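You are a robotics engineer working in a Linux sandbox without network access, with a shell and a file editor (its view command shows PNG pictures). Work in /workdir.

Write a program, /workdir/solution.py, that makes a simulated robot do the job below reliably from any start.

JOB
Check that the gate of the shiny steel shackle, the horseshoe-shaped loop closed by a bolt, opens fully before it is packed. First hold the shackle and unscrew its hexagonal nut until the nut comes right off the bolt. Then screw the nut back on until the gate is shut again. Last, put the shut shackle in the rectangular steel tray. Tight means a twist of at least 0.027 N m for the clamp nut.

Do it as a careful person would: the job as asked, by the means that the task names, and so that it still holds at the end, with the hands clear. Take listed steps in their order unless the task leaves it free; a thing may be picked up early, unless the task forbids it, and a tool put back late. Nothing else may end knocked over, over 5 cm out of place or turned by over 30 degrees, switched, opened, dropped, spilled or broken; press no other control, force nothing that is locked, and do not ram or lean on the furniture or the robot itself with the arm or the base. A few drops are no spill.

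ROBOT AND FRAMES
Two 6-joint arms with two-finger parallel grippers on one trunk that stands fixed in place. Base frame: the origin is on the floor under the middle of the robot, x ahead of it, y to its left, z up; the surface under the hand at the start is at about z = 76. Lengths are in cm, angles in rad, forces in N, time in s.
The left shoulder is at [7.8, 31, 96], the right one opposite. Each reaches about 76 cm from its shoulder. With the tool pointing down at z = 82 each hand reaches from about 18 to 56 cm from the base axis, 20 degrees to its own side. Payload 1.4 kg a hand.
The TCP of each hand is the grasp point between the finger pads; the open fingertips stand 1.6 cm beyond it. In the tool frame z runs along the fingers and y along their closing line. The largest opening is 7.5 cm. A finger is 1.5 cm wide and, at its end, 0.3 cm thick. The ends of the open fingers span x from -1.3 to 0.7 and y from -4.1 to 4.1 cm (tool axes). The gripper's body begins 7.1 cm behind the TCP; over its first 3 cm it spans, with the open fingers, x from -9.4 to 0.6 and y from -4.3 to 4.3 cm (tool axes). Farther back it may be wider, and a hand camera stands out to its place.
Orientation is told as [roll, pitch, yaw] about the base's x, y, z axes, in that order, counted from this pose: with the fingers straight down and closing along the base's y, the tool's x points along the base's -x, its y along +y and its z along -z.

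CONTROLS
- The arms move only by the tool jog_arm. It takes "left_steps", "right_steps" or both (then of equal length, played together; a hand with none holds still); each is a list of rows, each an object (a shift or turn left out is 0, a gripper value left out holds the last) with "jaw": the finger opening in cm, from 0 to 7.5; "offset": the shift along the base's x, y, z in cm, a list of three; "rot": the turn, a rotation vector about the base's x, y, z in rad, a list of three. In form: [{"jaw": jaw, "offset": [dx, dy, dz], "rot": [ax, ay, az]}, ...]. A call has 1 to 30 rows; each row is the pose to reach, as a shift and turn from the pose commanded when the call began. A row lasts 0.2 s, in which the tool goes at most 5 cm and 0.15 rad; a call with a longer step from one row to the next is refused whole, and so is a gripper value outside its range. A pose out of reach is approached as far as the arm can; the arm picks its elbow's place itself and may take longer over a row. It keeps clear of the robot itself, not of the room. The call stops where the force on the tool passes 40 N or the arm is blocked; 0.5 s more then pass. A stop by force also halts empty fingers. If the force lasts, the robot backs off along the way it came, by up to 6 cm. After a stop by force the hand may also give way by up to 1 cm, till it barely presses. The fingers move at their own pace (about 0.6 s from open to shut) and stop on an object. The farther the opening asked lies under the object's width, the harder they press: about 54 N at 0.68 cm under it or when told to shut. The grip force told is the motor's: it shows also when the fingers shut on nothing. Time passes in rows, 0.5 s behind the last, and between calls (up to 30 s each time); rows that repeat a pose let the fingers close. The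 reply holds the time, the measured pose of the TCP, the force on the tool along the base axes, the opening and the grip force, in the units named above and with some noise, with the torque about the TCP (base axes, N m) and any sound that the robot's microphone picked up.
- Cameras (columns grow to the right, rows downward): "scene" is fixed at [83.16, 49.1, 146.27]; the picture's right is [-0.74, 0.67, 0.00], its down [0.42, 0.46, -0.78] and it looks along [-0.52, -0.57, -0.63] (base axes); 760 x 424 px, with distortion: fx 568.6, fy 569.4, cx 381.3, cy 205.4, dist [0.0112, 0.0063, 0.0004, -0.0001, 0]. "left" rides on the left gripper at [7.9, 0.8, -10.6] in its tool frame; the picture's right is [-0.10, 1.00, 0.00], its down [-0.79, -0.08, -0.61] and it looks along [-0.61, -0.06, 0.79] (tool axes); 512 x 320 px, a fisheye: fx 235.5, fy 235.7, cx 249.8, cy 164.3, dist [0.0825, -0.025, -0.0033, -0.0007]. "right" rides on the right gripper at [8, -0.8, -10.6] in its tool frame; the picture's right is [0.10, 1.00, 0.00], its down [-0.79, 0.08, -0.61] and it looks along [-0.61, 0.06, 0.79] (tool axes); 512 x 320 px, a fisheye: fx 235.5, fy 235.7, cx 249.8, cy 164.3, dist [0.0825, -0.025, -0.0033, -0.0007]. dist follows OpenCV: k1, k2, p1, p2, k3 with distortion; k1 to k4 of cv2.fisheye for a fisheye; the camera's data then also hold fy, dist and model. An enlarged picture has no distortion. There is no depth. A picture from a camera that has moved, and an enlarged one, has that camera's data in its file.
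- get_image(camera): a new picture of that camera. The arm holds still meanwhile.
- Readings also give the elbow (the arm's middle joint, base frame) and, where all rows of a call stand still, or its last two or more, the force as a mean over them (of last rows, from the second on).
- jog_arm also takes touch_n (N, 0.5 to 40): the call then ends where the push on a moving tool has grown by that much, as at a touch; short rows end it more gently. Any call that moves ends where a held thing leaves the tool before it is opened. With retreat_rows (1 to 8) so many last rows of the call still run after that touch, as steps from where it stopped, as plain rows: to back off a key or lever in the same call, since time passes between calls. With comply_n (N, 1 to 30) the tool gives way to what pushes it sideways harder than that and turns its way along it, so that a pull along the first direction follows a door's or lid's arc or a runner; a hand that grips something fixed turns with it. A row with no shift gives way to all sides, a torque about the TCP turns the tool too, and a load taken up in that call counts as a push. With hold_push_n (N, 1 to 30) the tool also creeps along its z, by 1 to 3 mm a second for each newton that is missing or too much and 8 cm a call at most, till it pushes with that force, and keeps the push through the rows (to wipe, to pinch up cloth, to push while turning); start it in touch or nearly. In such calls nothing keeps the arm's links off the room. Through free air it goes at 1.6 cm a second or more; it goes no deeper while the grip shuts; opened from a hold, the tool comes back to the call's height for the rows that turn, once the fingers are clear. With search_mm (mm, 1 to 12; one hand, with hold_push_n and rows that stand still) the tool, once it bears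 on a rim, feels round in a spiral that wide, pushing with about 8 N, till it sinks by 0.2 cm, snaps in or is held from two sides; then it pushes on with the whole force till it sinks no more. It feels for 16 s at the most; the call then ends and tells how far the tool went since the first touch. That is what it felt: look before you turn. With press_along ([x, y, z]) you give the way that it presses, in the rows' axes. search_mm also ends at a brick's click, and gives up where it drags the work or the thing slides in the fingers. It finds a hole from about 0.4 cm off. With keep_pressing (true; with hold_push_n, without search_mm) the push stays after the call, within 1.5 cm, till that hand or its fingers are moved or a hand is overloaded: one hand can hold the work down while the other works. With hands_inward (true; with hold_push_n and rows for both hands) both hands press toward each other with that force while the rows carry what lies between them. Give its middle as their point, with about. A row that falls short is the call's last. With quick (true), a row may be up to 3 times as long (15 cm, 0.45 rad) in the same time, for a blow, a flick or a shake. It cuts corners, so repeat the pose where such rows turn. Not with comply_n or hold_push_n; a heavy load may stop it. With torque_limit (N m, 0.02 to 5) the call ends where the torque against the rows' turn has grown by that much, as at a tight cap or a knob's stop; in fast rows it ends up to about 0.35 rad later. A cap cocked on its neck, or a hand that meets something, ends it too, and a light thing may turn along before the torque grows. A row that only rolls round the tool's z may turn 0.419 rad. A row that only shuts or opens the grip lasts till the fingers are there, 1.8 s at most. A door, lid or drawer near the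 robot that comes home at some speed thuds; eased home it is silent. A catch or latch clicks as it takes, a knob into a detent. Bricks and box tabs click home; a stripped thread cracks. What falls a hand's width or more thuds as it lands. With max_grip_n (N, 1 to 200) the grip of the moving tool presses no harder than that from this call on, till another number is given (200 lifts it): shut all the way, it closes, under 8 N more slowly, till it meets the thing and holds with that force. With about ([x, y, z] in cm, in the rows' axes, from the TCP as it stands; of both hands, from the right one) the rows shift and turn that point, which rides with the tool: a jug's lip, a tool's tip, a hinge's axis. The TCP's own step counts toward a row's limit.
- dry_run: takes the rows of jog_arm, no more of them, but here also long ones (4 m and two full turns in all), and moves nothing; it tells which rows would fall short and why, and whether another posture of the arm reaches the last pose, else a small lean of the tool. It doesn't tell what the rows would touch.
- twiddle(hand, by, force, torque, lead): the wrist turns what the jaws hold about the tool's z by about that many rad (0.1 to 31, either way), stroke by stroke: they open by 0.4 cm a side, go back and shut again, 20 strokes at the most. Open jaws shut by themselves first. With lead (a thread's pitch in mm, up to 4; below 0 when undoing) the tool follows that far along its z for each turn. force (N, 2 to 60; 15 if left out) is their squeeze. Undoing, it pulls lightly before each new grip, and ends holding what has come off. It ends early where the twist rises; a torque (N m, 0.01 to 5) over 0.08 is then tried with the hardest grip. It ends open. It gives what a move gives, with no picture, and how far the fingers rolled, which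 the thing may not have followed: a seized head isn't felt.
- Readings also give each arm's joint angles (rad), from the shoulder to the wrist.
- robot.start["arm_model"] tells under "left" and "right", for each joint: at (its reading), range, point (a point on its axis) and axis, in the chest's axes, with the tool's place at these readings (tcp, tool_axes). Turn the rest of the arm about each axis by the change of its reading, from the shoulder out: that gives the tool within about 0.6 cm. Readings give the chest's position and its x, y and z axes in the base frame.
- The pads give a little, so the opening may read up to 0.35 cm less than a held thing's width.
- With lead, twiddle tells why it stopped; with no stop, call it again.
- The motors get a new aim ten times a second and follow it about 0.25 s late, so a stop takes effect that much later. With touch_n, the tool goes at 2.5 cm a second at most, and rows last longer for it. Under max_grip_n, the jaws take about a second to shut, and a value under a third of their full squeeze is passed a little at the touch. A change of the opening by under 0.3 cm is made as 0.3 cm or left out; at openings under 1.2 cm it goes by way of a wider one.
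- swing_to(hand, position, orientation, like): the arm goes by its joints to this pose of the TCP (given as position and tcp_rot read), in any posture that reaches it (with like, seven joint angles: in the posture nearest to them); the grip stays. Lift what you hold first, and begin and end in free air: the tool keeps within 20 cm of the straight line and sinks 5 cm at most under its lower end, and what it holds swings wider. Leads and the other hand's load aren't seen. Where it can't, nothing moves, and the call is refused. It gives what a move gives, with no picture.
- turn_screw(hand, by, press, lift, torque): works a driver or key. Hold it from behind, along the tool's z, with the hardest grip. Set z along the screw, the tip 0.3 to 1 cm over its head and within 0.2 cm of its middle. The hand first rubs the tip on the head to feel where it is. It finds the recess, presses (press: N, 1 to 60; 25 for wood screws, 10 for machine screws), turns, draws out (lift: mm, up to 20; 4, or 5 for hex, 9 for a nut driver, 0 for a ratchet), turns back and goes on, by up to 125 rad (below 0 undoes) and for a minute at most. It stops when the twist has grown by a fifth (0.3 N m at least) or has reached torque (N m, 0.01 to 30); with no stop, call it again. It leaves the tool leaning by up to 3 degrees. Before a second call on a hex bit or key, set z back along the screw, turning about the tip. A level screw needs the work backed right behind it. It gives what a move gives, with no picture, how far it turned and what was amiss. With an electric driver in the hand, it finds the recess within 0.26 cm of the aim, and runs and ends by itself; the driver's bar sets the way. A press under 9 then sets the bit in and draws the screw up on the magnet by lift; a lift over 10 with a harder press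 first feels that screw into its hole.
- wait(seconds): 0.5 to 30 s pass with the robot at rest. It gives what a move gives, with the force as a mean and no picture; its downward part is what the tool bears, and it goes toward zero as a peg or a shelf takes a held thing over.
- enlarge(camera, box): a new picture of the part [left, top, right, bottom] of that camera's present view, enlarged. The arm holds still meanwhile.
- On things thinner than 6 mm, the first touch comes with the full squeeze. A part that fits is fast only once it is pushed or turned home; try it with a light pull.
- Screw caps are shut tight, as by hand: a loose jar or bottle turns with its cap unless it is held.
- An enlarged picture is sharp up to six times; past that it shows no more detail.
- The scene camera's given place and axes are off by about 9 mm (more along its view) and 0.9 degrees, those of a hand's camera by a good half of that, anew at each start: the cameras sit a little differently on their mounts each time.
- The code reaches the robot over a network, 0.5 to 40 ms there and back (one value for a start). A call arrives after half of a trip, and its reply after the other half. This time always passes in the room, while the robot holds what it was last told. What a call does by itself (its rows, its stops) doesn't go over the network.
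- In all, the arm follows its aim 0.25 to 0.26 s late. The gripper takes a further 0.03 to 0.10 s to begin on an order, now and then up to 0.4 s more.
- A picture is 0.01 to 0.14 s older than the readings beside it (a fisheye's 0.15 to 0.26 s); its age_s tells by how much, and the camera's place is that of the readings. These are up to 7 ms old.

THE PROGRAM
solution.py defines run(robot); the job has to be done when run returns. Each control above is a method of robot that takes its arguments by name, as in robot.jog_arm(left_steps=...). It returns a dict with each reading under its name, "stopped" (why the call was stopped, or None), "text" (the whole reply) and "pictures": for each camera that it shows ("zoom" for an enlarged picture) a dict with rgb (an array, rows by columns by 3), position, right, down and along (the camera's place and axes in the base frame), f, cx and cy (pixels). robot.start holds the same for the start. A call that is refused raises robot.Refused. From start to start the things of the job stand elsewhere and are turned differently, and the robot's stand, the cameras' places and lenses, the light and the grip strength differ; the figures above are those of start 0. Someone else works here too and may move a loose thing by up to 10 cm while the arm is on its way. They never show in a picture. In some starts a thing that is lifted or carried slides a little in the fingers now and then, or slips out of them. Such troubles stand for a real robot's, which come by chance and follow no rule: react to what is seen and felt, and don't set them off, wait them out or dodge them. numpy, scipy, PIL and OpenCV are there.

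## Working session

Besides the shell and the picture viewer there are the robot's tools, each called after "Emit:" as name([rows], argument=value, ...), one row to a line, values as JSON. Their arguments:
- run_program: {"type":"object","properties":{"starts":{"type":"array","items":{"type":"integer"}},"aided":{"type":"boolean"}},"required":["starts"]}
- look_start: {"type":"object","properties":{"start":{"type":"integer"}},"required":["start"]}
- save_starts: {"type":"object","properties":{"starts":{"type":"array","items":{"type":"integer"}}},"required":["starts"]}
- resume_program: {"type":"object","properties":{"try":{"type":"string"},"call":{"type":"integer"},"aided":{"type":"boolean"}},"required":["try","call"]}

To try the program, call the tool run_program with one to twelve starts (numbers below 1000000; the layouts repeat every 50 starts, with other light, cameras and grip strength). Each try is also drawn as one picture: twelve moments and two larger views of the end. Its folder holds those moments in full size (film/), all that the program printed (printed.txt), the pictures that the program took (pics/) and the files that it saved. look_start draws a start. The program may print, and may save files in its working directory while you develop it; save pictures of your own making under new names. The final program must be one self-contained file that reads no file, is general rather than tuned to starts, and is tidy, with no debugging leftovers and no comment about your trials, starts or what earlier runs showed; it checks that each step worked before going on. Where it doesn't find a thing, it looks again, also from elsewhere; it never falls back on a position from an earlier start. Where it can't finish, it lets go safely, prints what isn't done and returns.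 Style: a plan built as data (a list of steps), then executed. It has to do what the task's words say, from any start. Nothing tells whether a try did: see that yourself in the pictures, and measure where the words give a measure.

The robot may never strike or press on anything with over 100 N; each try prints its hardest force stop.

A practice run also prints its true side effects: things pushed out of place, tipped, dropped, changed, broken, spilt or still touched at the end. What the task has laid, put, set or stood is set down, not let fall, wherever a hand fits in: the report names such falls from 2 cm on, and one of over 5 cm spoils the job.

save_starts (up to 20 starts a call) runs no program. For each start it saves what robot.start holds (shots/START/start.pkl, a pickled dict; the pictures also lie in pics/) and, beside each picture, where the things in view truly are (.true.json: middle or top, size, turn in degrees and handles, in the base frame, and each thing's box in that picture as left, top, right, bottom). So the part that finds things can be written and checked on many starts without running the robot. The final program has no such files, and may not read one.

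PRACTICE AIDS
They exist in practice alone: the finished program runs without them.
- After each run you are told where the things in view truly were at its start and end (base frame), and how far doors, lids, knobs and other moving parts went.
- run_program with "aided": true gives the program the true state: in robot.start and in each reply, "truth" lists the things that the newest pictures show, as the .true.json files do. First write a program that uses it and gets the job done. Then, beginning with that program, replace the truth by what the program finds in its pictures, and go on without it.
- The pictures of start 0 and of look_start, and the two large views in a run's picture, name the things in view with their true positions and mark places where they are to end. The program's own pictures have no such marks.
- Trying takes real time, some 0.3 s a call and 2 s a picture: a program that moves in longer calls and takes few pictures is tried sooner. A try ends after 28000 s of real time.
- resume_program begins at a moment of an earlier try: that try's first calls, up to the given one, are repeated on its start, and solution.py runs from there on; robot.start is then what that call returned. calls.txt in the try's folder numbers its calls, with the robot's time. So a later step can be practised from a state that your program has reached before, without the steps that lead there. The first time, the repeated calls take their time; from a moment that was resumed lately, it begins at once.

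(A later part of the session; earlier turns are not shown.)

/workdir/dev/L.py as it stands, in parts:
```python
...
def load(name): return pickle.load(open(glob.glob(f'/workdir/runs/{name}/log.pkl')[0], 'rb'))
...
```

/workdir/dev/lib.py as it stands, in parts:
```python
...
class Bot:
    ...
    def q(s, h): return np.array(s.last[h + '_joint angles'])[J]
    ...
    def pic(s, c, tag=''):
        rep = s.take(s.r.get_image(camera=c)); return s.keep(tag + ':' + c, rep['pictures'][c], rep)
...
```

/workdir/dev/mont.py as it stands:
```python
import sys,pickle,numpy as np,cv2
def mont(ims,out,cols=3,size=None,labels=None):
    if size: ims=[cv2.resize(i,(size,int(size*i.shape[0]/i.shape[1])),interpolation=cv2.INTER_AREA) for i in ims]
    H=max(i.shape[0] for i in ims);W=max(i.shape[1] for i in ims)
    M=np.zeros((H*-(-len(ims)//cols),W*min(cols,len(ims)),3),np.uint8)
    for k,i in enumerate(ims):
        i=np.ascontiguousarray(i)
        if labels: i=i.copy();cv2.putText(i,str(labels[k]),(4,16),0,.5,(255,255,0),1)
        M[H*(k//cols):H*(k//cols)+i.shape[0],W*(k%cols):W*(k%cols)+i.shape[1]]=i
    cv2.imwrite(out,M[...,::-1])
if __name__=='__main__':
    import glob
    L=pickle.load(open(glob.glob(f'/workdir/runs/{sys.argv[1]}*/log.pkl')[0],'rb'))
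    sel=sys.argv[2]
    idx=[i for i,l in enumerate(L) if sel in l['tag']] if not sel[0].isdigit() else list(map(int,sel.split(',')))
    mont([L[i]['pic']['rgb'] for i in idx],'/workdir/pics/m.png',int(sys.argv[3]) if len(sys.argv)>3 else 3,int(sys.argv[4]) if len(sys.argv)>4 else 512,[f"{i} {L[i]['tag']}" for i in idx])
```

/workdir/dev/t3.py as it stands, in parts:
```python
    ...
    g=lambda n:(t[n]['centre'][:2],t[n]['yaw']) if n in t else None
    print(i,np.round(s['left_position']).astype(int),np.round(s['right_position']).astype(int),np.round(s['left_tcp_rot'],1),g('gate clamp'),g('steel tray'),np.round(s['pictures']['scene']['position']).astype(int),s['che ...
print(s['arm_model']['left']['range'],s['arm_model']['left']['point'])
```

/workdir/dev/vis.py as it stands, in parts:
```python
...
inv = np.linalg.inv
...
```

View /workdir/pics/m.png

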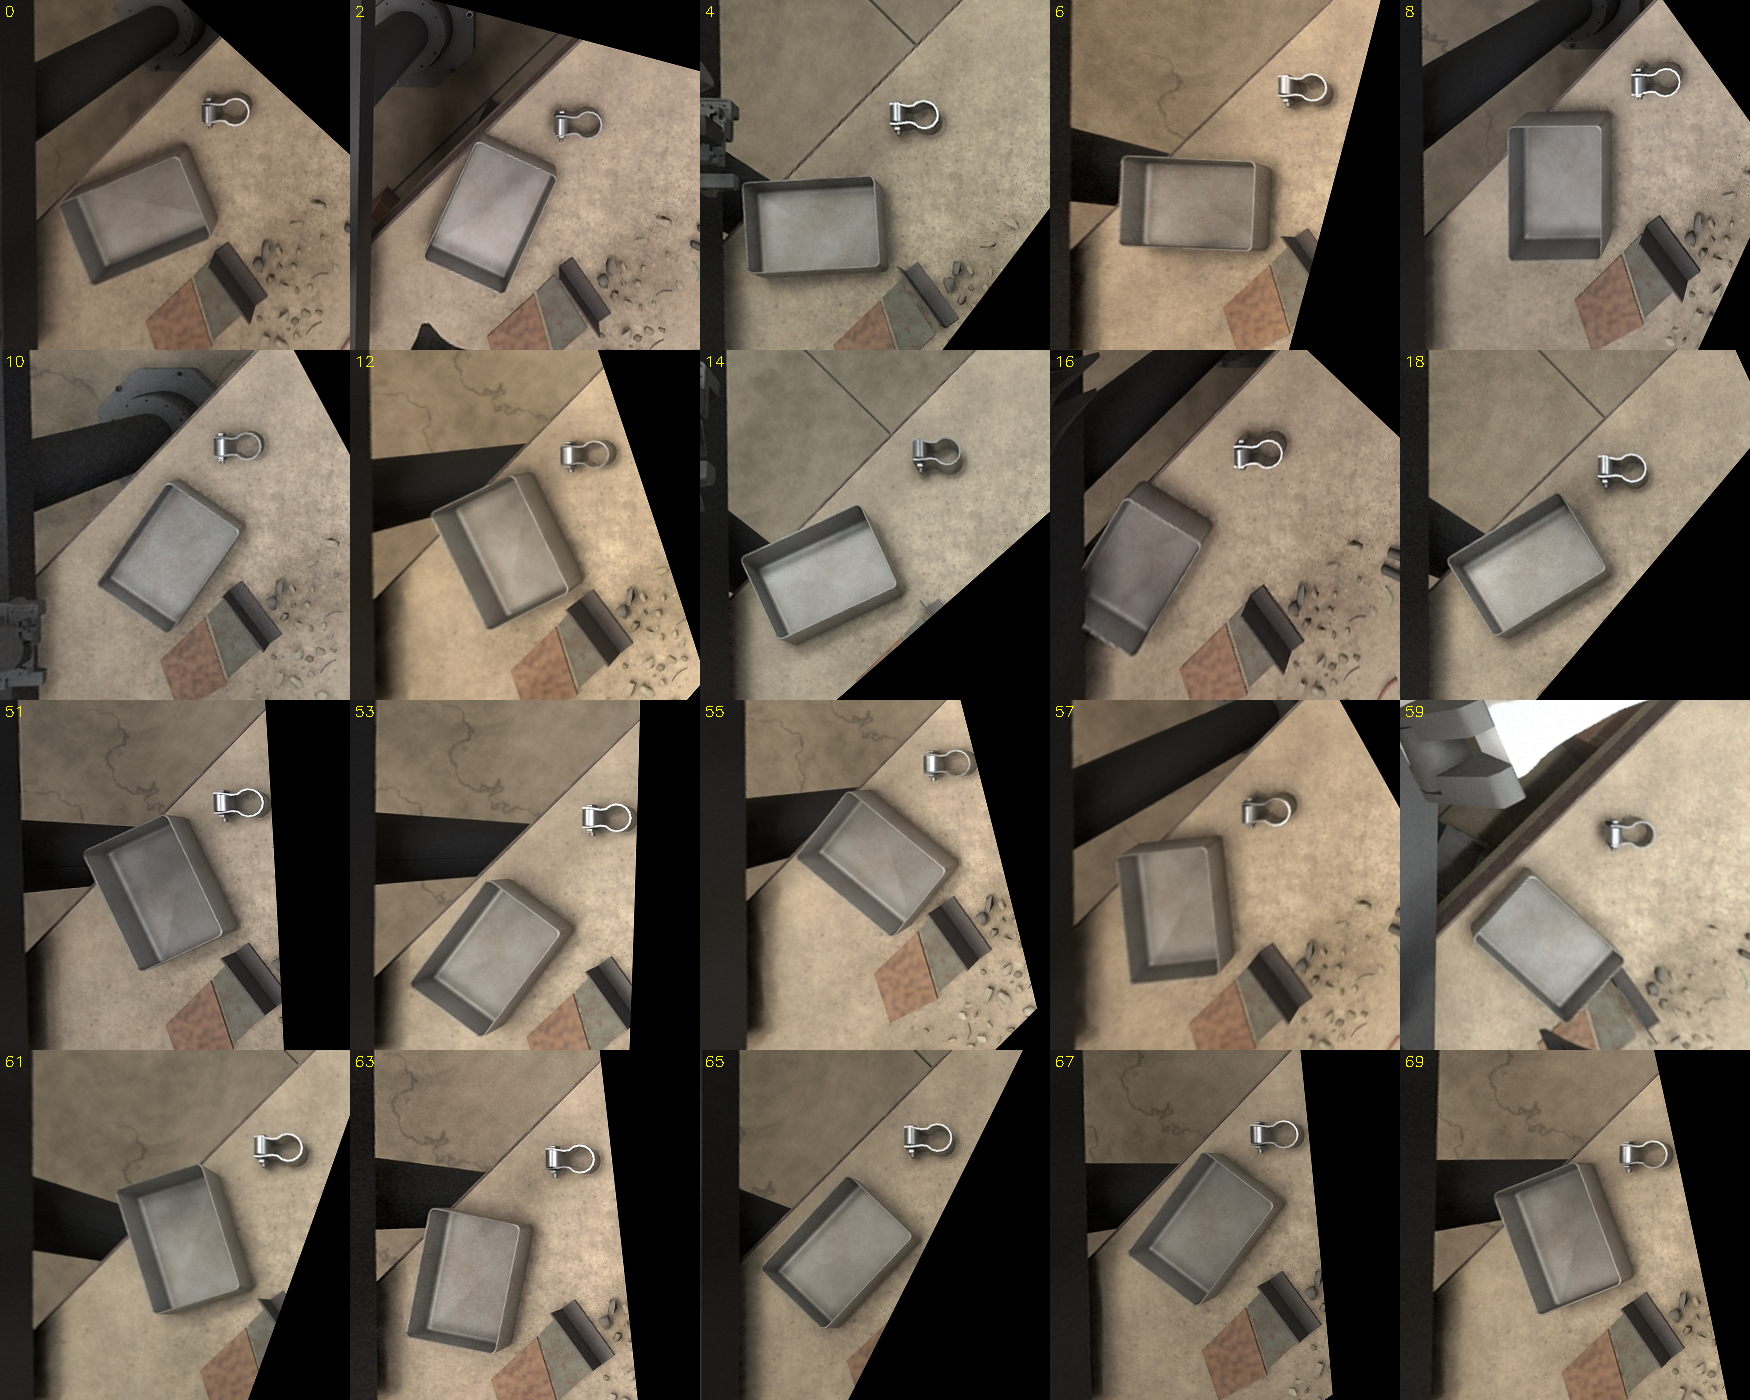

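```bash
mkdir -p /workdir/src; cd /workdir/src; cat > 1_geom.py <<'E'
"""Checks that the gate of a steel shackle opens, shuts it again and lays the shackle in its tray.

One hand holds the shackle by its ring. The other unscrews the nut, takes it right off, sets it
on again and screws it tight. The arms' readings are too coarse for that, so the hands are guided
by fitting edge models of the shackle and the nut to the pictures of their own cameras.

The steps are listed in PLAN, at the end. Lengths are in cm, angles in rad; poses are 4 x 4 matrices.
"""
from collections import Counter, namedtuple
from functools import cached_property

import cv2
import numpy as np
from numpy.linalg import inv, norm
from scipy.spatial.transform import Rotation


class Setback(Exception):
    """A step did not come out as it should; the plan takes stock and tries again."""


# ----------------------------------------------------------------------------------------------
# Poses
# ----------------------------------------------------------------------------------------------

def pose(shift=(0, 0, 0), turn=(0, 0, 0)):
    """The pose with this position and this rotation (a rotation vector or a matrix)."""
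    turn = np.asarray(turn, float)
    T = np.eye(4)
    T[:3, :3] = cv2.Rodrigues(turn)[0] if turn.ndim == 1 else Rotation.from_matrix(turn).as_matrix()
    T[:3, 3] = shift
    return T


def shifted(x=0, y=0, z=0):
    return pose((x, y, z))


def turned(x=0, y=0, z=0):
    return pose(turn=(x, y, z))


def parts_of(T):
    """Position and rotation vector of a pose, as six numbers."""
    return np.r_[T[:3, 3], Rotation.from_matrix(T[:3, :3]).as_rotvec()]


def apply(T, points):
    return np.asarray(points, float) @ T[:3, :3].T + T[:3, 3]


def unit(v):
    return v / (norm(v, axis=-1, keepdims=True) + 1e-12)


def heading(v):
    return np.arctan2(v[1], v[0])


FINGERS_DOWN = turned(y=np.pi)
OVERTURNED = turned(x=np.pi)


E
cat > 2_models.py <<'E'
# ----------------------------------------------------------------------------------------------
# Shapes
# ----------------------------------------------------------------------------------------------

def loft(rings, closed=False):
    """Corners and outward faces of the solid through these rings: capped, or closed on itself."""
    corners, n, count = np.vstack(rings), len(rings[0]), len(rings)
    faces = [[k * n + i, k * n + (i + 1) % n, (k + 1) % count * n + (i + 1) % n, (k + 1) % count * n + i]
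             for k in range(count if closed else count - 1) for i in range(n)]
    if not closed:
        faces += [list(range(n))[::-1], list(range(len(corners) - n, len(corners)))]
    volume = sum(np.linalg.det(corners[[f[0], f[i], f[i + 1]]]) for f in faces for i in range(1, len(f) - 1))
    return corners, [f if volume > 0 else f[::-1] for f in faces]


def lathe(profile, sides, closed=False):
    """A solid about the y axis from (radius, y) pairs."""
    a = np.arange(sides) * 2 * np.pi / sides
    return loft([np.c_[r * np.cos(a), np.full(sides, y), r * np.sin(a)] for r, y in profile], closed)


def hidden(points, eye, triangles):
    """Which points lie behind one of the triangles, seen from the eye."""
    a, b, c = (triangles - eye).transpose(1, 0, 2)
    normal = np.cross(b - a, c - a)
    depth = (normal * a).sum(1)
    a, b, c, normal, depth = (v[depth < 0] for v in (a, b, c, normal, depth))
    ray = points - eye - .06 * unit(points - eye)
    inside = (ray @ np.cross(a, b).T < 0) & (ray @ np.cross(b, c).T < 0) & (ray @ np.cross(c, a).T < 0)
    return (inside & (ray @ normal.T < depth)).any(1)


class Shape:
    """A group of solids that can tell which of its edges show from a viewpoint."""

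    def __init__(self, solids, spacing=.2):
        corners, faces = [], []
        for solid_corners, solid_faces in solids:
            faces += [[i + len(corners) for i in f] for f in solid_faces]
            corners += list(solid_corners)
        self.spacing = spacing
        self.corners = V = np.array(corners)
        self.normals = unit(np.array([np.cross(V[f], np.roll(V[f], -1, 0)).sum(0) for f in faces]))
        self.triangles = V[np.array([[f[0], f[i], f[i + 1]] for f in faces for i in range(1, len(f) - 1)])]
        face_of = {(f[i - 1], f[i]): k for k, f in enumerate(faces) for i in range(len(f))}
        self.edges = np.array([[i, j, k, face_of[j, i]] for (i, j), k in face_of.items() if i < j])
        self.sharp = (self.normals[self.edges[:, 2]] * self.normals[self.edges[:, 3]]).sum(1) < np.cos(.9)

    def outline(self, eye, screens=(), thinning=1):
        """Points on the visible silhouettes and creases, and the edges' directions there."""
        V, E = self.corners, self.edges
        first, second = (((eye - V[E[:, 0]]) * self.normals[E[:, k]]).sum(1) > 0 for k in (2, 3))
        E = E[(first != second) | (self.sharp & first)]
        counts = np.round(norm(V[E[:, 1]] - V[E[:, 0]], axis=1) / (self.spacing * thinning) + .1).astype(int)
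        along = np.concatenate([(np.arange(n) + .5) / max(n, 1) for n in counts])[:, None]
        E = np.repeat(E, counts, 0)
        runs = V[E[:, 1]] - V[E[:, 0]]
        points = V[E[:, 0]] + along * runs
        seen = ~hidden(points, eye, np.concatenate([self.triangles, *screens]))
        return points[seen], unit(runs[seen])


def shackle_solids():
    """Band, spacer, bolt and bolt head. The origin is on the bolt, midway between the ears;
    x points to the ring and y to the bolt's head."""
    outer = [(-1.207, 2.11), (-.013, 2.12), (2.278, 1.766), (3.221, 1.876), (4.082, 2.554),
             (5.194, 2.857), (6.34, 2.695), (7.343, 2.087), (8.006, 1.138), (8.243, 0)]
    inner = [(-1.201, 1.775), (-.019, 1.786), (2.246, 1.435), (3.352, 1.567), (4.228, 2.258),
             (5.216, 2.526), (6.232, 2.384), (7.111, 1.846), (7.702, 1.009), (7.909, 0)]
    outer, inner = (half + [(x, -y) for x, y in half[-2::-1]] for half in (outer, inner))
    h = 1.104
    return [loft([np.array([[*o, h], [*i, h], [*i, -h], [*o, -h]]) for o, i in zip(outer, inner)]),
            lathe([(1.474, -1.724), (1.598, -1.6), (1.598, 1.6), (1.474, 1.724)], 32),
            lathe([(.336, -3.709), (.439, -3.606), (.439, -2.1)], 20),
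            lathe([(.842, 2.183), (.842, 2.702)], 6)]


def tray_solids():
    """The origin is the middle of the tray's underside; x runs along it."""
    def ring(inset, z, radius=1.2):
        angles = np.array([k * np.pi / 2 + a for k in range(4) for a in np.linspace(1e-3, np.pi / 2 - 1e-3, 3)])
        way = np.c_[np.cos(angles), np.sin(angles)]
        return np.c_[np.sign(way) * (TRAY_SIZE[:2] / 2 - radius) + way * (radius - inset), np.full(len(way), z)]
    return [loft([ring(0, 0), ring(0, TRAY_SIZE[2]), ring(.25, TRAY_SIZE[2]), ring(.25, TRAY_FLOOR)])]


def gripper_screen(opening, margin=.08):
    """Triangles, in the tool frame, round all that the fingers and the gripper's body hide."""
    front, pad = .65 + margin, opening / 2 - margin
    solids = [loft([np.array([[front, side * pad, z], [front, side * (pad + thick + 2 * margin), z],
                              [back - margin, side * (pad + thick + 2 * margin), z], [back - margin, side * pad, z]])
                    for z, back, thick in [(1.55 + margin, -.44, .27), (-1.25, -2.95, .77), (-7.1, -8.3, 3.2)]])
              for side in (1, -1)]
    solids.append(loft([np.array([[.6, 4.3, z], [.6, -4.3, z], [-9.4, -4.3, z], [-9.4, 4.3, z]]) for z in (-7.1, -10)]))
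    return Shape(solids).triangles


def finger_outline(opening, spacing):
    """Points and directions of the finger edges that a hand's own camera sees, in the tool frame."""
    chain = np.array([(.64, 2.39, -5.08), (.64, .765, -1.25), (.65, .27, 1.56), (.6, 0, 1.51),
                      (-.44, 0, 1.5), (-1.71, 0, .09), (-5.48, .26, -4.04)]) + [0, opening / 2, 0]
    points, runs = [], []
    for side in (1, -1):
        for a, b in zip(chain[:-1] * [1, side, 1], chain[1:] * [1, side, 1]):
            n = max(2, int(norm(b - a) / spacing))
            points += [a + (k + .5) / n * (b - a) for k in range(n)]
            runs += [unit(b - a) * side] * n
    return np.array(points), np.array(runs)


BENCH = 76.
TRAY_SIZE = np.array([26., 18., 4.])
TRAY_FLOOR = .3
RING_MIDDLE = 5.19                      # x of the ring's widest place
SHACKLE_MIDDLE = (3.3, 0, 0)
LYING = shifted(z=1.6) @ turned(y=.06)  # the shackle at rest, from the surface under its bolt
PITCH = .15
NUT_SEATED = -2.62                      # y of the nut's middle: against the ear,
NUT_AT_THREAD = -3.5                    # where the thread begins to hold,
NUT_AT_TIP = -4.05                      # and against the end of the bolt

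SHACKLE = Shape(shackle_solids())
SHUT_SHACKLE = Shape(shackle_solids() + [lathe([(.889, NUT_SEATED - .324), (.889, NUT_SEATED + .324)], 6)])
NUT = Shape([lathe([(.866, -.345), (.866, .345), (.481, .345), (.481, -.345)], 6, closed=True)], .07)
TRAY = Shape(tray_solids(), .6)


E
cat > 3_vision.py <<'E'
# ----------------------------------------------------------------------------------------------
# Pictures and model fitting
# ----------------------------------------------------------------------------------------------

def sample(image, pixels):
    pixels = pixels.astype(np.float32)
    return cv2.remap(image, pixels[..., 0], pixels[..., 1], cv2.INTER_LINEAR, borderMode=cv2.BORDER_REPLICATE)


def edge_field(gray, blur):
    """Edge directions as doubled angles, so that it doesn't matter which side is the brighter."""
    gx, gy = cv2.Sobel(gray, -1, 1, 0) / 8, cv2.Sobel(gray, -1, 0, 1) / 8
    strength = gx * gx + gy * gy + .03 ** 2
    return cv2.GaussianBlur(np.dstack([(gx * gx - gy * gy) / strength, 2 * gx * gy / strength]), (0, 0), blur)


def doubled(normals):
    a, b = normals.T
    return np.c_[a * a - b * b, 2 * a * b].astype(np.float32)


class Picture:
    """A picture with its lens, its camera's pose in the base frame and what screens its view."""

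    def __init__(self, data, camera=None, screens=()):
        self.data, self.rgb, self.screens = data, data['rgb'], list(screens)
        self.size = np.array(self.rgb.shape[1::-1])
        told = pose(data['position'], np.column_stack([data['right'], data['down'], data['along']]))
        self.camera = told if camera is None else camera

    @cached_property
    def smooth(self):
        return cv2.GaussianBlur(self.rgb.astype(np.float32), (0, 0), .8)

    @cached_property
    def gray(self):
        return np.log(self.smooth + 40).mean(2)

    @cached_property
    def gradient(self):
        return np.dstack([cv2.Sobel(self.gray, -1, 1, 0), cv2.Sobel(self.gray, -1, 0, 1)]) / 8

    @cached_property
    def coarse_edges(self):
        return edge_field(cv2.resize(self.gray, None, fx=.5, fy=.5, interpolation=cv2.INTER_AREA), 1.2)

    def project(self, T, points):
        """Pixels of points that are given in the frame T."""
        x, y, z = np.moveaxis(apply(inv(self.camera) @ T, points), -1, 0)
        lens, k = self.data, self.data.get('dist')
        if lens.get('model') == 'fisheye':
            r = np.hypot(x, y) + 1e-12
            angle = np.arctan2(r, z)
            a = np.minimum(angle * angle, 2)
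            scale = angle * (1 + a * (k[0] + a * (k[1] + a * (k[2] + a * k[3])))) / r
            x, y = x * scale, y * scale
        else:
            x, y = x / np.maximum(z, .1), y / np.maximum(z, .1)
            if k is not None:
                a = np.minimum(x * x + y * y, 1)
                scale = 1 + a * (k[0] + a * (k[1] + a * k[4]))
                x, y = x * scale, y * scale
        return np.stack([lens['f'] * x + lens['cx'], lens.get('fy', lens['f']) * y + lens['cy']], -1)

    def shows(self, pixels, border=3):
        return ((pixels > border) & (pixels < self.size - 1 - border)).all(-1)

    def outline(self, shape, T, thinning=1):
        """The edge points of a shape at T that this camera has a free view of."""
        back = inv(T)
        return shape.outline(apply(back, self.camera[:3, 3]), [apply(back, s) for s in self.screens], thinning)

    def trace(self, T, points, runs):
        """Pixels of edge points, and the edges' normals in the picture."""
        pixels = self.project(T, points)
        return pixels, unit(self.project(T, points + .01 * runs) - pixels)[:, ::-1] * [1, -1]

    def edge_match(self, pixels, normals):
        """From 0 to 1: how clearly each pixel lies on an edge with that normal."""
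        gradient = sample(self.gradient, pixels)
        across, whole = (gradient * normals).sum(-1) ** 2, (gradient * gradient).sum(-1)
        return np.maximum(4 * across - 3 * whole, 0) / (whole + .02 ** 2)

    def nearest_edges(self, pixels, normals, reach):
        """How far along its normal each pixel is from an edge, and how far that can be trusted."""
        steps = np.arange(-reach - 2, reach + 3)
        lines = pixels[:, None] + steps[:, None] * normals[:, None]
        aside = normals[:, None, ::-1] * [-2, 2]
        colours = sum(sample(self.smooth, lines + k * aside) for k in (-1, 0, 1)) / 3
        change = (colours[:, 2:] - colours[:, :-2]) / 2
        strength = np.sqrt(change.mean(2) ** 2 + 4 * change.var(2))
        before, here, after, steps = strength[:, :-2], strength[:, 1:-1], strength[:, 2:], steps[2:-2]
        merit = ((here >= before) & (here > after)) * here / (here + 6) * np.exp(-(steps / reach) ** 2)
        best = np.arange(len(pixels)), merit.argmax(1)
        a, b, c = before[best], here[best], after[best]
        offsets = steps[best[1]] + np.clip(.5 * (a - c) / np.minimum(a - 2 * b + c, -1e-6), -.5, .5)
        return offsets, (merit[best] > 0) * b * b / (b * b + 9) * self.shows(pixels)


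Fit = namedtuple('Fit', 'score pose')


def best_of(fits):
    return max(fits, key=lambda fit: fit.score, default=Fit(0, None))


def refine(pictures, outline, T, freedom, reaches):
    """Moves the pose T till outline(picture, T) lies on the pictures' edges.

    freedom tells how far T may be off along and about its own axes; reaches are the search
    widths of the rounds, in pixels. The score is the share of the outline that found an edge."""
    first, stiffness = T, 1 / np.asarray(freedom, float) ** 2
    nudges = [pose(e[:3], e[3:]) for e in 1e-4 * np.eye(6)]
    for reach in reaches:
        found = []
        for picture in pictures:
            points, runs = outline(picture, T)
            if len(points) > 5:
                pixels, normals = picture.trace(T, points, runs)
                slopes = [((picture.project(T @ n, points) - pixels) * normals).sum(1) / 1e-4 for n in nudges]
                found.append(np.column_stack([*slopes, *picture.nearest_edges(pixels, normals, reach)]))
        if not found:
            return Fit(0, T)
        found = np.vstack(found)
        slopes, offsets, trust = found[:, :6], found[:, 6], found[:, 7]
        move, spread = np.zeros(6), max(reach / 2, 1.4)
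        pull = stiffness * parts_of(inv(first) @ T)
        for width in (1.5, .75, .75, .75, .75, .75):
            weights = trust / (1 + ((offsets - slopes @ move) / (spread * width)) ** 2) ** 2 / spread ** 2
            move = np.linalg.solve(slopes.T * weights @ slopes + np.diag(stiffness), slopes.T * weights @ offsets - pull)
        T = T @ pose(move[:3], move[3:])
    return Fit(float((trust * np.exp(-.5 * (offsets - slopes @ move) ** 2)).mean()), T)


def fit_shape(pictures, shape, T, freedom, reaches):
    return refine(pictures, lambda picture, at: picture.outline(shape, at), T, freedom, reaches)


def slide(picture, shape, T, reach):
    """Shifts a shape across an enlarged picture, by up to reach pixels, to where it matches best."""
    pixels, normals = picture.trace(T, *picture.outline(shape, T, 1.5))
    seen = picture.shows(pixels)
    if not seen.any():
        return Fit(0, T)
    r = reach // 2
    field = np.pad(picture.coarse_edges, ((r, r), (r, r), (0, 0)))
    votes = sum(field[v:v + 2 * r + 1, u:u + 2 * r + 1] * way
                for (u, v), way in zip((pixels[seen] / 2 + .25).astype(int), doubled(normals[seen]))).sum(2)
    dv, du = 2 * (np.array(np.unravel_index(votes.argmax(), votes.shape)) - r)
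    middle = pixels.mean(0) - [picture.data['cx'], picture.data['cy']]
    was, now = (unit(np.r_[p, picture.data['f']]) for p in (middle, middle + [du, dv]))
    return Fit(votes.max() / len(pixels), picture.camera @ pose(turn=np.cross(was, now)) @ inv(picture.camera) @ T)


def search(picture, shape, guesses, reach, keep):
    """The best fit of a shape near any of the guessed poses, whose distance may be off too."""
    eye, slid = picture.camera[:3, 3], []
    for T in guesses:
        for farther in np.array([-1, 0, 1]) * reach / 1800:
            slid.append(slide(picture, shape, pose((T[:3, 3] - eye) * farther) @ T, reach))
    slid.sort(key=lambda fit: -fit.score)
    return best_of(fit_shape([picture], shape, fit.pose, (2, 2, 2, .2, .2, .2), (16, 12, 9, 7, 5, 4, 3, 3))
                   for fit in slid[:keep])


def sweep_bench(picture, shape, rest, cell, turns, keep):
    """The places on the bench where the picture looks most like the shape's top, as seen from above.

    rest is the shape's pose on a surface. The places come as level frames on the bench."""
    points, runs = shape.outline(np.array([.1, .1, 1e3]), thinning=cell / shape.spacing)
    top = points[:, 2] > np.percentile(points[:, 2], 80) - .1
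    points, runs = apply(rest, points[top]), runs[top]
    middle = points.mean(0)
    x, y = np.meshgrid(np.arange(10, 90, cell), np.arange(-55, 55, cell))
    pixels = picture.project(np.eye(4), np.dstack([x, y, np.full_like(x, BENCH + middle[2])]))
    field = edge_field(sample(picture.gray, pixels), 1) * picture.shows(pixels)[..., None]
    half = int(norm(points - middle, axis=1).max() / cell) + 2
    best, best_turn = np.full(x.shape, -np.inf), np.zeros(x.shape)
    for turn in turns:
        u, v = (np.round(apply(turned(z=turn), points - middle)[:, :2] / cell).astype(int) + half).T
        kernel = np.zeros((2 * half + 1, 2 * half + 1, 2), np.float32)
        np.add.at(kernel, (v, u), -doubled(apply(turned(z=turn), runs)[:, :2]) / len(points))
        votes = sum(cv2.filter2D(field[..., k], -1, kernel[..., k], borderType=cv2.BORDER_CONSTANT) for k in (0, 1))
        best_turn[votes > best] = turn
        best = np.maximum(best, votes)
    places = []
    for _ in range(keep):
        at = np.unravel_index(best.argmax(), best.shape)
        places.append(Fit(best[at], shifted(x[at], y[at], BENCH) @ turned(z=best_turn[at]) @ shifted(*-middle[:2])))
        best[np.hypot(x - x[at], y - y[at]) < 6 * cell] = -np.inf
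    return places


def fit_mount(pictures, openings):
    """A hand camera's true pose in the tool frame, from pictures of its own fingers.

    The pictures' cameras are given in the tool frame."""
    opening_of = dict(zip(pictures, openings))
    shift = np.zeros(3)
    for step, n in ((.25, 7), (.12, 3), (.05, 3)):
        grid = step * np.mgrid[-n:n + 1, -n:n + 1, -5:6].reshape(3, -1).T * [1, 1, 1.8]
        shifts, contrast = shift + grid @ pictures[0].camera[:3, :3].T, 0
        for picture in pictures:
            points, runs = finger_outline(opening_of[picture], .25)
            shade = np.log(np.clip(cv2.GaussianBlur(picture.smooth.mean(2), (0, 0), 1.3), 25, 110))
            aside = picture.trace(np.eye(4), points, runs)[1] * max(1.5, step * picture.data['f'] / 13)
            pixels = picture.project(np.eye(4), points + shifts[:, None])
            contrast = contrast + (sample(shade, pixels + aside) - sample(shade, pixels - aside)).mean(1)
        shift = shifts[np.abs(contrast).argmax()]
    fit = refine(pictures, lambda picture, _: finger_outline(opening_of[picture], .12), pose(shift),
                 (.5, .5, .5, .01, .01, .01), (8, 6, 4, 3, 3, 2))
    return Fit(fit.score, inv(fit.pose) @ pictures[0].camera)


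E
cat > /workdir/dev/N.py <<'E'
import glob, json, sys, pickle, time
for f in sorted(glob.glob('/workdir/src/[1-9]_*.py')): exec(compile(open(f).read(), f, 'exec'))
from mont import mont
np.set_printoptions(precision=3, suppress=True, linewidth=170)
def draw(pic, items, scale=1):
    im = cv2.resize(pic.rgb, None, fx=scale, fy=scale, interpolation=cv2.INTER_CUBIC)
    for (shape, T), col in zip(items, [(255, 0, 0), (0, 255, 0), (0, 200, 255), (255, 255, 0), (255, 0, 255)] * 3):
        if T is None: continue
        P = pic.outline(shape, T)[0] if isinstance(shape, Shape) else shape
        for u, v in np.clip(pic.project(T, P), -1e4, 1e4): cv2.circle(im, (int(((u + .5) * scale - .5) * 16), int(((v + .5) * scale - .5) * 16)), 18, col, -1, cv2.LINE_AA, 4)
    return im
def shot(i):
    return pickle.load(open(f'/workdir/shots/{i}/start.pkl', 'rb')), {x['name']: x for x in json.load(open(f'/workdir/shots/{i}/pics/000_scene.true.json'))['things']}
ALL = list(range(20)) + list(range(50, 70))
E
cd ../dev; cat > t5.py <<'E'
from N import *
for i in ALL:
    s,t=shot(i);pic=Picture(s['pictures']['scene']);t0=time.time()
    P=sweep_bench(pic,SHACKLE,LYING,.2,np.arange(48)*np.pi/24,8);c=np.array(t['gate clamp']['centre'])+[-3.3,.43,0]
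    e=[norm(p.pose[:2,3]-c[:2]) for p in P];t1=time.time()
    oth=max([p.score for p,x in zip(P,e) if x>8],default=0)
    Q=sweep_bench(pic,TRAY,np.eye(4),.35,np.arange(60)*np.pi/60,5)
    F=[fit_shape([pic],TRAY,q.pose,(3,3,1.5,.02,.02,.1),(8,6,4,3,2,2)) for q in Q];f=best_of(F);tt=t['steel tray']
    print(i,f'{P[0].score:.2f} {P[1].score:.2f} oth {oth:.2f}',P[0].pose[:2,3]-c[:2],round(heading(P[0].pose[:,0]),2),'| tray',np.round([q.score for q in Q[:3]],2),np.round([q.score for q in F],2),(f.pose[:3,3]-tt['centre']+[0,0,2]).round(1),round((np.degrees(heading(f.pose[:,0]))-tt['yaw']+90)%180-90),f'{t1-t0:.1f} {time.time()-t1:.1f}')
E
python3 t5.py
```

```text
0 0.61 0.51 oth 0.51 [1.258 0.404] 0.13 | tray [0.71 0.61 0.61] [0.7  0.51 0.39 0.44 0.7 ] [ 0.4 -0.4 -1.4] 0 1.0 0.4
1 0.61 0.52 oth 0.43 [0.058 1.836] -0.13 | tray [0.66 0.63 0.58] [0.46 0.68 0.56 0.5  0.37] [0.2 0.6 0.7] -1 1.0 0.4
2 0.52 0.49 oth 0.49 [-1.542  1.504] 0.13 | tray [0.73 0.61 0.46] [0.71 0.57 0.46 0.52 0.32] [-2.3  0.8 -2. ] -2 1.0 0.4
3 0.63 0.52 oth 0.48 [-1.242 -0.596] 0.13 | tray [0.69 0.64 0.5 ] [0.75 0.5  0.64 0.38 0.55] [-2.5 -2.4 -2.4] 0 1.0 0.4
4 0.67 0.50 oth 0.50 [-0.942  1.336] -0.13 | tray [0.72 0.69 0.64] [0.73 0.47 0.6  0.51 0.39] [-1.2  0.6 -0.3] 1 1.0 0.4
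5 0.67 0.50 oth 0.47 [ 0.858 -0.196] 0.13 | tray [0.66 0.66 0.58] [0.58 0.74 0.54 0.54 0.39] [-0.7 -1.5 -1.5] 0 1.0 0.4
6 0.67 0.48 oth 0.48 [-0.442 -0.364] -0.13 | tray [0.64 0.62 0.48] [0.7  0.4  0.48 0.48 0.44] [-2.4 -0.3 -0.9] 0 0.9 0.4
7 0.58 0.51 oth 0.51 [ 0.228 -1.13 ] 0.0 | tray [0.7  0.67 0.53] [0.65 0.47 0.36 0.51 0.35] [-0.1 -1.2 -0.1] 0 0.9 0.4
8 0.66 0.49 oth 0.49 [ 0.358 -0.896] 0.13 | tray [0.65 0.65 0.57] [0.74 0.47 0.5  0.57 0.34] [ 0.1 -1.1  0.3] 2 0.9 0.4
9 0.51 0.50 oth 0.50 [1.828 1.37 ] 0.0 | tray [0.72 0.63 0.56] [0.74 0.54 0.52 0.45 0.37] [ 0.6  1.  -1.7] -1 0.9 0.4
10 0.48 0.47 oth 0.48 [  7.726 -33.156] 2.36 | tray [0.69 0.59 0.5 ] [0.8  0.61 0.55 0.48 0.53] [-1.  -0.1 -3.1] 1 0.9 0.4
11 0.60 0.48 oth 0.48 [ 1.428 -2.73 ] 0.0 | tray [0.64 0.62 0.6 ] [0.66 0.54 0.46 0.53 0.41] [ 0.9 -2.7 -0.1] 2 1.0 0.4
12 0.56 0.50 oth 0.50 [-0.572 -1.03 ] 0.0 | tray [0.7  0.67 0.55] [0.68 0.53 0.45 0.58 0.35] [-2.1 -1.8 -1.1] 1 0.9 0.4
13 0.61 0.53 oth 0.53 [-1.742 -1.596] 0.13 | tray [0.69 0.66 0.62] [0.8  0.6  0.63 0.66 0.52] [-3.3 -2.6 -1. ] 1 0.9 0.4
14 0.57 0.56 oth 0.52 [-0.142  0.636] -0.13 | tray [0.73 0.64 0.58] [0.65 0.44 0.54 0.49 0.4 ] [-0.2  0.3 -0.4] 1 0.9 0.4
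15 0.55 0.51 oth 0.51 [-0.972 -0.43 ] 0.0 | tray [0.67 0.62 0.49] [0.68 0.54 0.49 0.41 0.46] [-1.9 -1.  -0.6] 0 0.9 0.4
16 0.68 0.55 oth 0.55 [ 1.358 -1.696] 0.13 | tray [0.51 0.45 0.43] [0.57 0.62 0.51 0.48 0.58] [ 1.1 -2.   0.2] 1 0.9 0.4
17 0.53 0.50 oth 0.50 [ 0.228 -1.03 ] 0.0 | tray [0.72 0.62 0.57] [0.71 0.54 0.4  0.49 0.48] [-0.7 -1.6 -0.7] 1 1.0 0.4
18 0.70 0.53 oth 0.51 [0.658 0.736] -0.13 | tray [0.7  0.63 0.58] [0.64 0.51 0.37 0.52 0.43] [ 0.1  0.5 -0.1] 0 0.9 0.4
19 0.54 0.53 oth 0.53 [ 2.028 -0.23 ] 0.0 | tray [0.72 0.66 0.54] [0.73 0.54 0.42 0.62 0.57] [ 1.9 -0.7 -0.8] 0 0.9 0.4
50 0.55 0.55 oth 0.55 [  4.474 -35.804] -0.79 | tray [0.63 0.63 0.54] [0.75 0.6  0.43 0.5  0.64] [-1.  -0.9 -0.9] 1 0.9 0.4
51 0.71 0.49 oth 0.49 [ 0.028 -0.43 ] 0.0 | tray [0.6  0.59 0.49] [0.48 0.72 0.36 0.48 0.46] [ 0.4 -1.   0.5] 1 0.9 0.4
52 0.66 0.51 oth 0.51 [-1.572 -1.03 ] 0.0 | tray [0.67 0.61 0.58] [0.68 0.45 0.39 0.54 0.34] [-1.4 -1.1  0.4] 0 0.9 0.4
53 0.70 0.52 oth 0.52 [0.128 0.07 ] 0.0 | tray [0.72 0.64 0.61] [0.72 0.5  0.58 0.54 0.39] [-0.9 -0.1 -0.5] 0 0.9 0.4
54 0.54 0.49 oth 0.49 [ 1.228 -0.53 ] 0.0 | tray [0.7  0.64 0.55] [0.76 0.6  0.46 0.51 0.51] [ 0.2 -1.3 -2.4] 0 0.9 0.4
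55 0.56 0.50 oth 0.50 [1.628 0.27 ] 0.0 | tray [0.69 0.55 0.46] [0.66 0.48 0.52 0.42 0.33] [ 0.4  0.2 -1.7] 0 0.9 0.4
56 0.52 0.46 oth 0.46 [0.758 0.904] 0.13 | tray [0.67 0.57 0.51] [0.73 0.58 0.51 0.45 0.58] [ 1.2 -1.  -2.8] 0 0.9 0.4
57 0.59 0.53 oth 0.53 [-0.542  0.604] 0.13 | tray [0.74 0.64 0.59] [0.78 0.59 0.57 0.62 0.43] [-2.4 -0.5 -1.6] 0 0.9 0.4
58 0.60 0.48 oth 0.43 [-2.242 -1.096] 0.13 | tray [0.66 0.65 0.61] [0.55 0.77 0.6  0.62 0.41] [-3.  -1.4 -0. ] 1 0.9 0.4
59 0.50 0.49 oth 0.50 [24.526 41.896] -2.36 | tray [0.64 0.61 0.41] [0.8  0.62 0.52 0.48 0.3 ] [ 0.4 -1.  -2.4] 0 0.9 0.4
60 0.54 0.53 oth 0.54 [  4.825 -35.996] -0.92 | tray [0.76 0.64 0.63] [0.78 0.64 0.6  0.6  0.39] [-0.8 -1.2 -0.9] 1 0.9 0.4
61 0.68 0.51 oth 0.48 [1.058 1.236] -0.13 | tray [0.72 0.64 0.59] [0.65 0.47 0.4  0.46 0.32] [ 0.8  0.8 -0.1] 1 0.9 0.4
62 0.68 0.42 oth 0.42 [1.228 0.37 ] 0.0 | tray [0.67 0.57 0.57] [0.71 0.51 0.37 0.5  0.48] [ 0.8  0.3 -1.3] 0 0.9 0.4
63 0.67 0.53 oth 0.53 [0.028 1.87 ] 0.0 | tray [0.7  0.67 0.62] [0.69 0.54 0.43 0.58 0.36] [-0.2  1.8  0. ] 0 0.9 0.4
64 0.64 0.50 oth 0.38 [0.458 0.236] -0.13 | tray [0.69 0.61 0.5 ] [0.69 0.5  0.34 0.45 0.48] [-0.6  0.7 -1.5] 0 0.9 0.4
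65 0.70 0.53 oth 0.47 [ 1.628 -0.63 ] 0.0 | tray [0.72 0.58 0.55] [0.68 0.45 0.52 0.36 0.5 ] [ 1.1 -0.4 -0.9] 0 0.9 0.4
66 0.53 0.53 oth 0.53 [ 0.958 -0.164] -0.13 | tray [0.59 0.58 0.56] [0.33 0.59 0.37 0.43 0.23] [ 0.6  0.1 -0.7] 0 0.9 0.4
67 0.66 0.48 oth 0.45 [ 0.828 -0.43 ] 0.0 | tray [0.7  0.54 0.52] [0.71 0.46 0.46 0.31 0.36] [ 0.1 -0.6 -1.3] 1 0.9 0.4
68 0.54 0.52 oth 0.54 [ 27.9   -20.763] -0.39 | tray [0.69 0.67 0.61] [0.49 0.78 0.63 0.5  0.38] [-2.4 -0.4  0.3] -1 0.9 0.4
69 0.64 0.49 oth 0.49 [ 1.028 -0.83 ] 0.0 | tray [0.69 0.64 0.51] [0.72 0.52 0.56 0.41 0.35] [-0.5 -1.2 -1.2] -1 0.9 0.4
```

```bash
cd /workdir/dev; cat > t6.py <<'E'
from N import *
ef=edge_field
def ridge(gray,blur,s=1.0,k=.02):
    g=cv2.GaussianBlur(gray,(0,0),s)
    xx,yy,xy=(-cv2.Sobel(g,-1,*o)/4 for o in((2,0),(0,2),(1,1)))
    d=np.hypot(xx-yy,2*xy); up=np.maximum(xx+yy,0)
    w=np.minimum(d,up); w=w/(w+k)/(d+1e-6)
    return cv2.GaussianBlur(np.dstack([(xx-yy)*w,2*xy*w]),(0,0),blur*.6)
for name,f in [('ridge',ridge),('ridge.01',lambda g,b:ridge(g,b,.8,.01)),('both',lambda g,b:2*ridge(g,b)+ef(g,b)*.5)]:
  edge_field=f;out=[]
  for i in ALL:
    s,t=shot(i);pic=Picture(s['pictures']['scene'])
    import N;N.edge_field=f
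    P=sweep_bench(pic,SHACKLE,LYING,.2,np.arange(48)*np.pi/24,8);c=np.array(t['gate clamp']['centre'])+[-3.3,.43,0]
    e=[norm(p.pose[:2,3]-c[:2])+10*abs(heading(p.pose[:,0])) for p in P]
    out.append((max([p.score for p,x in zip(P,e) if x<6],default=0),max([p.score for p,x in zip(P,e) if x>6],default=0)))
  out=np.array(out);print(name,np.round(out[:,0]/out[:,1],1),out[:,0].min())
E
python3 t6.py
```

```text
ridge [1.5 1.5 1.3 1.7 1.8 1.6 1.7 1.6 1.4 1.3 1.3 1.5 1.3 1.4 1.5 1.2 1.6 1.  1.6 1.3 1.1 1.5 1.4 1.4 1.1 1.2 1.3 1.3 1.4 1.1 0.  1.7 1.6 1.5 1.7 1.5 0.9 1.2 0.9 1.5] 0.0
ridge.01 [1.4 1.3 1.2 1.6 1.7 1.5 1.6 1.5 1.3 1.2 1.2 1.4 1.3 1.2 1.4 1.1 1.4 1.  1.4 1.2 1.1 1.4 1.2 1.2 1.  1.1 1.3 1.2 1.4 1.  0.9 1.7 1.4 1.5 1.8 1.3 1.  1.  1.  1.3] 0.3104991614818573
both [1.5 1.4 1.4 1.7 1.8 1.7 1.7 1.5 1.5 1.3 1.3 1.5 1.4 1.4 1.3 1.2 1.6 1.1 1.6 1.4 1.2 1.6 1.5 1.4 1.2 1.2 1.4 1.3 1.4 1.1 1.  1.7 1.7 1.6 1.7 1.6 1.  1.3 1.  1.5] 0.6966415643692017
```

```bash
cd /workdir/dev; cat > t7.py <<'E'
from N import *
from collections import defaultdict
D=defaultdict(list)
for f in glob.glob('../shots/*/pics/*.true.json'):
    for x in json.load(open(f))['things']: D[x['name']].append([*x['centre'][:2],x['foot_top_z'][1],*x['size']])
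for k,v in D.items():
    v=np.array(v)
    if v[:,2].max()>79: print(k,len(v),v.min(0),v.max(0))
mont([shot(i)[0]['pictures']['scene']['rgb'] for i in (2,5,56,59)],'../pics/m.png',2,760)
E
python3 t7.py
```

```text
gate clamp 120 [50.   2.6 79.2  9.8  3.1  6.6] [64.1 16.7 79.2  9.8  3.1  6.6]
steel tray 120 [ 25.6 -21.3  80.   26.   18.    4. ] [45.6 -3.1 80.  26.  18.   4. ]
angle iron 120 [ 52.3 -32.4  79.5  14.2   3.5   3.5] [ 66.5 -18.2  79.5  14.2   3.5   3.5]
gear wheel 3 [ 41.8 -65.9  84.   23.6  23.6   8. ] [ 41.8 -65.9  84.   23.6  23.6   8. ]
```

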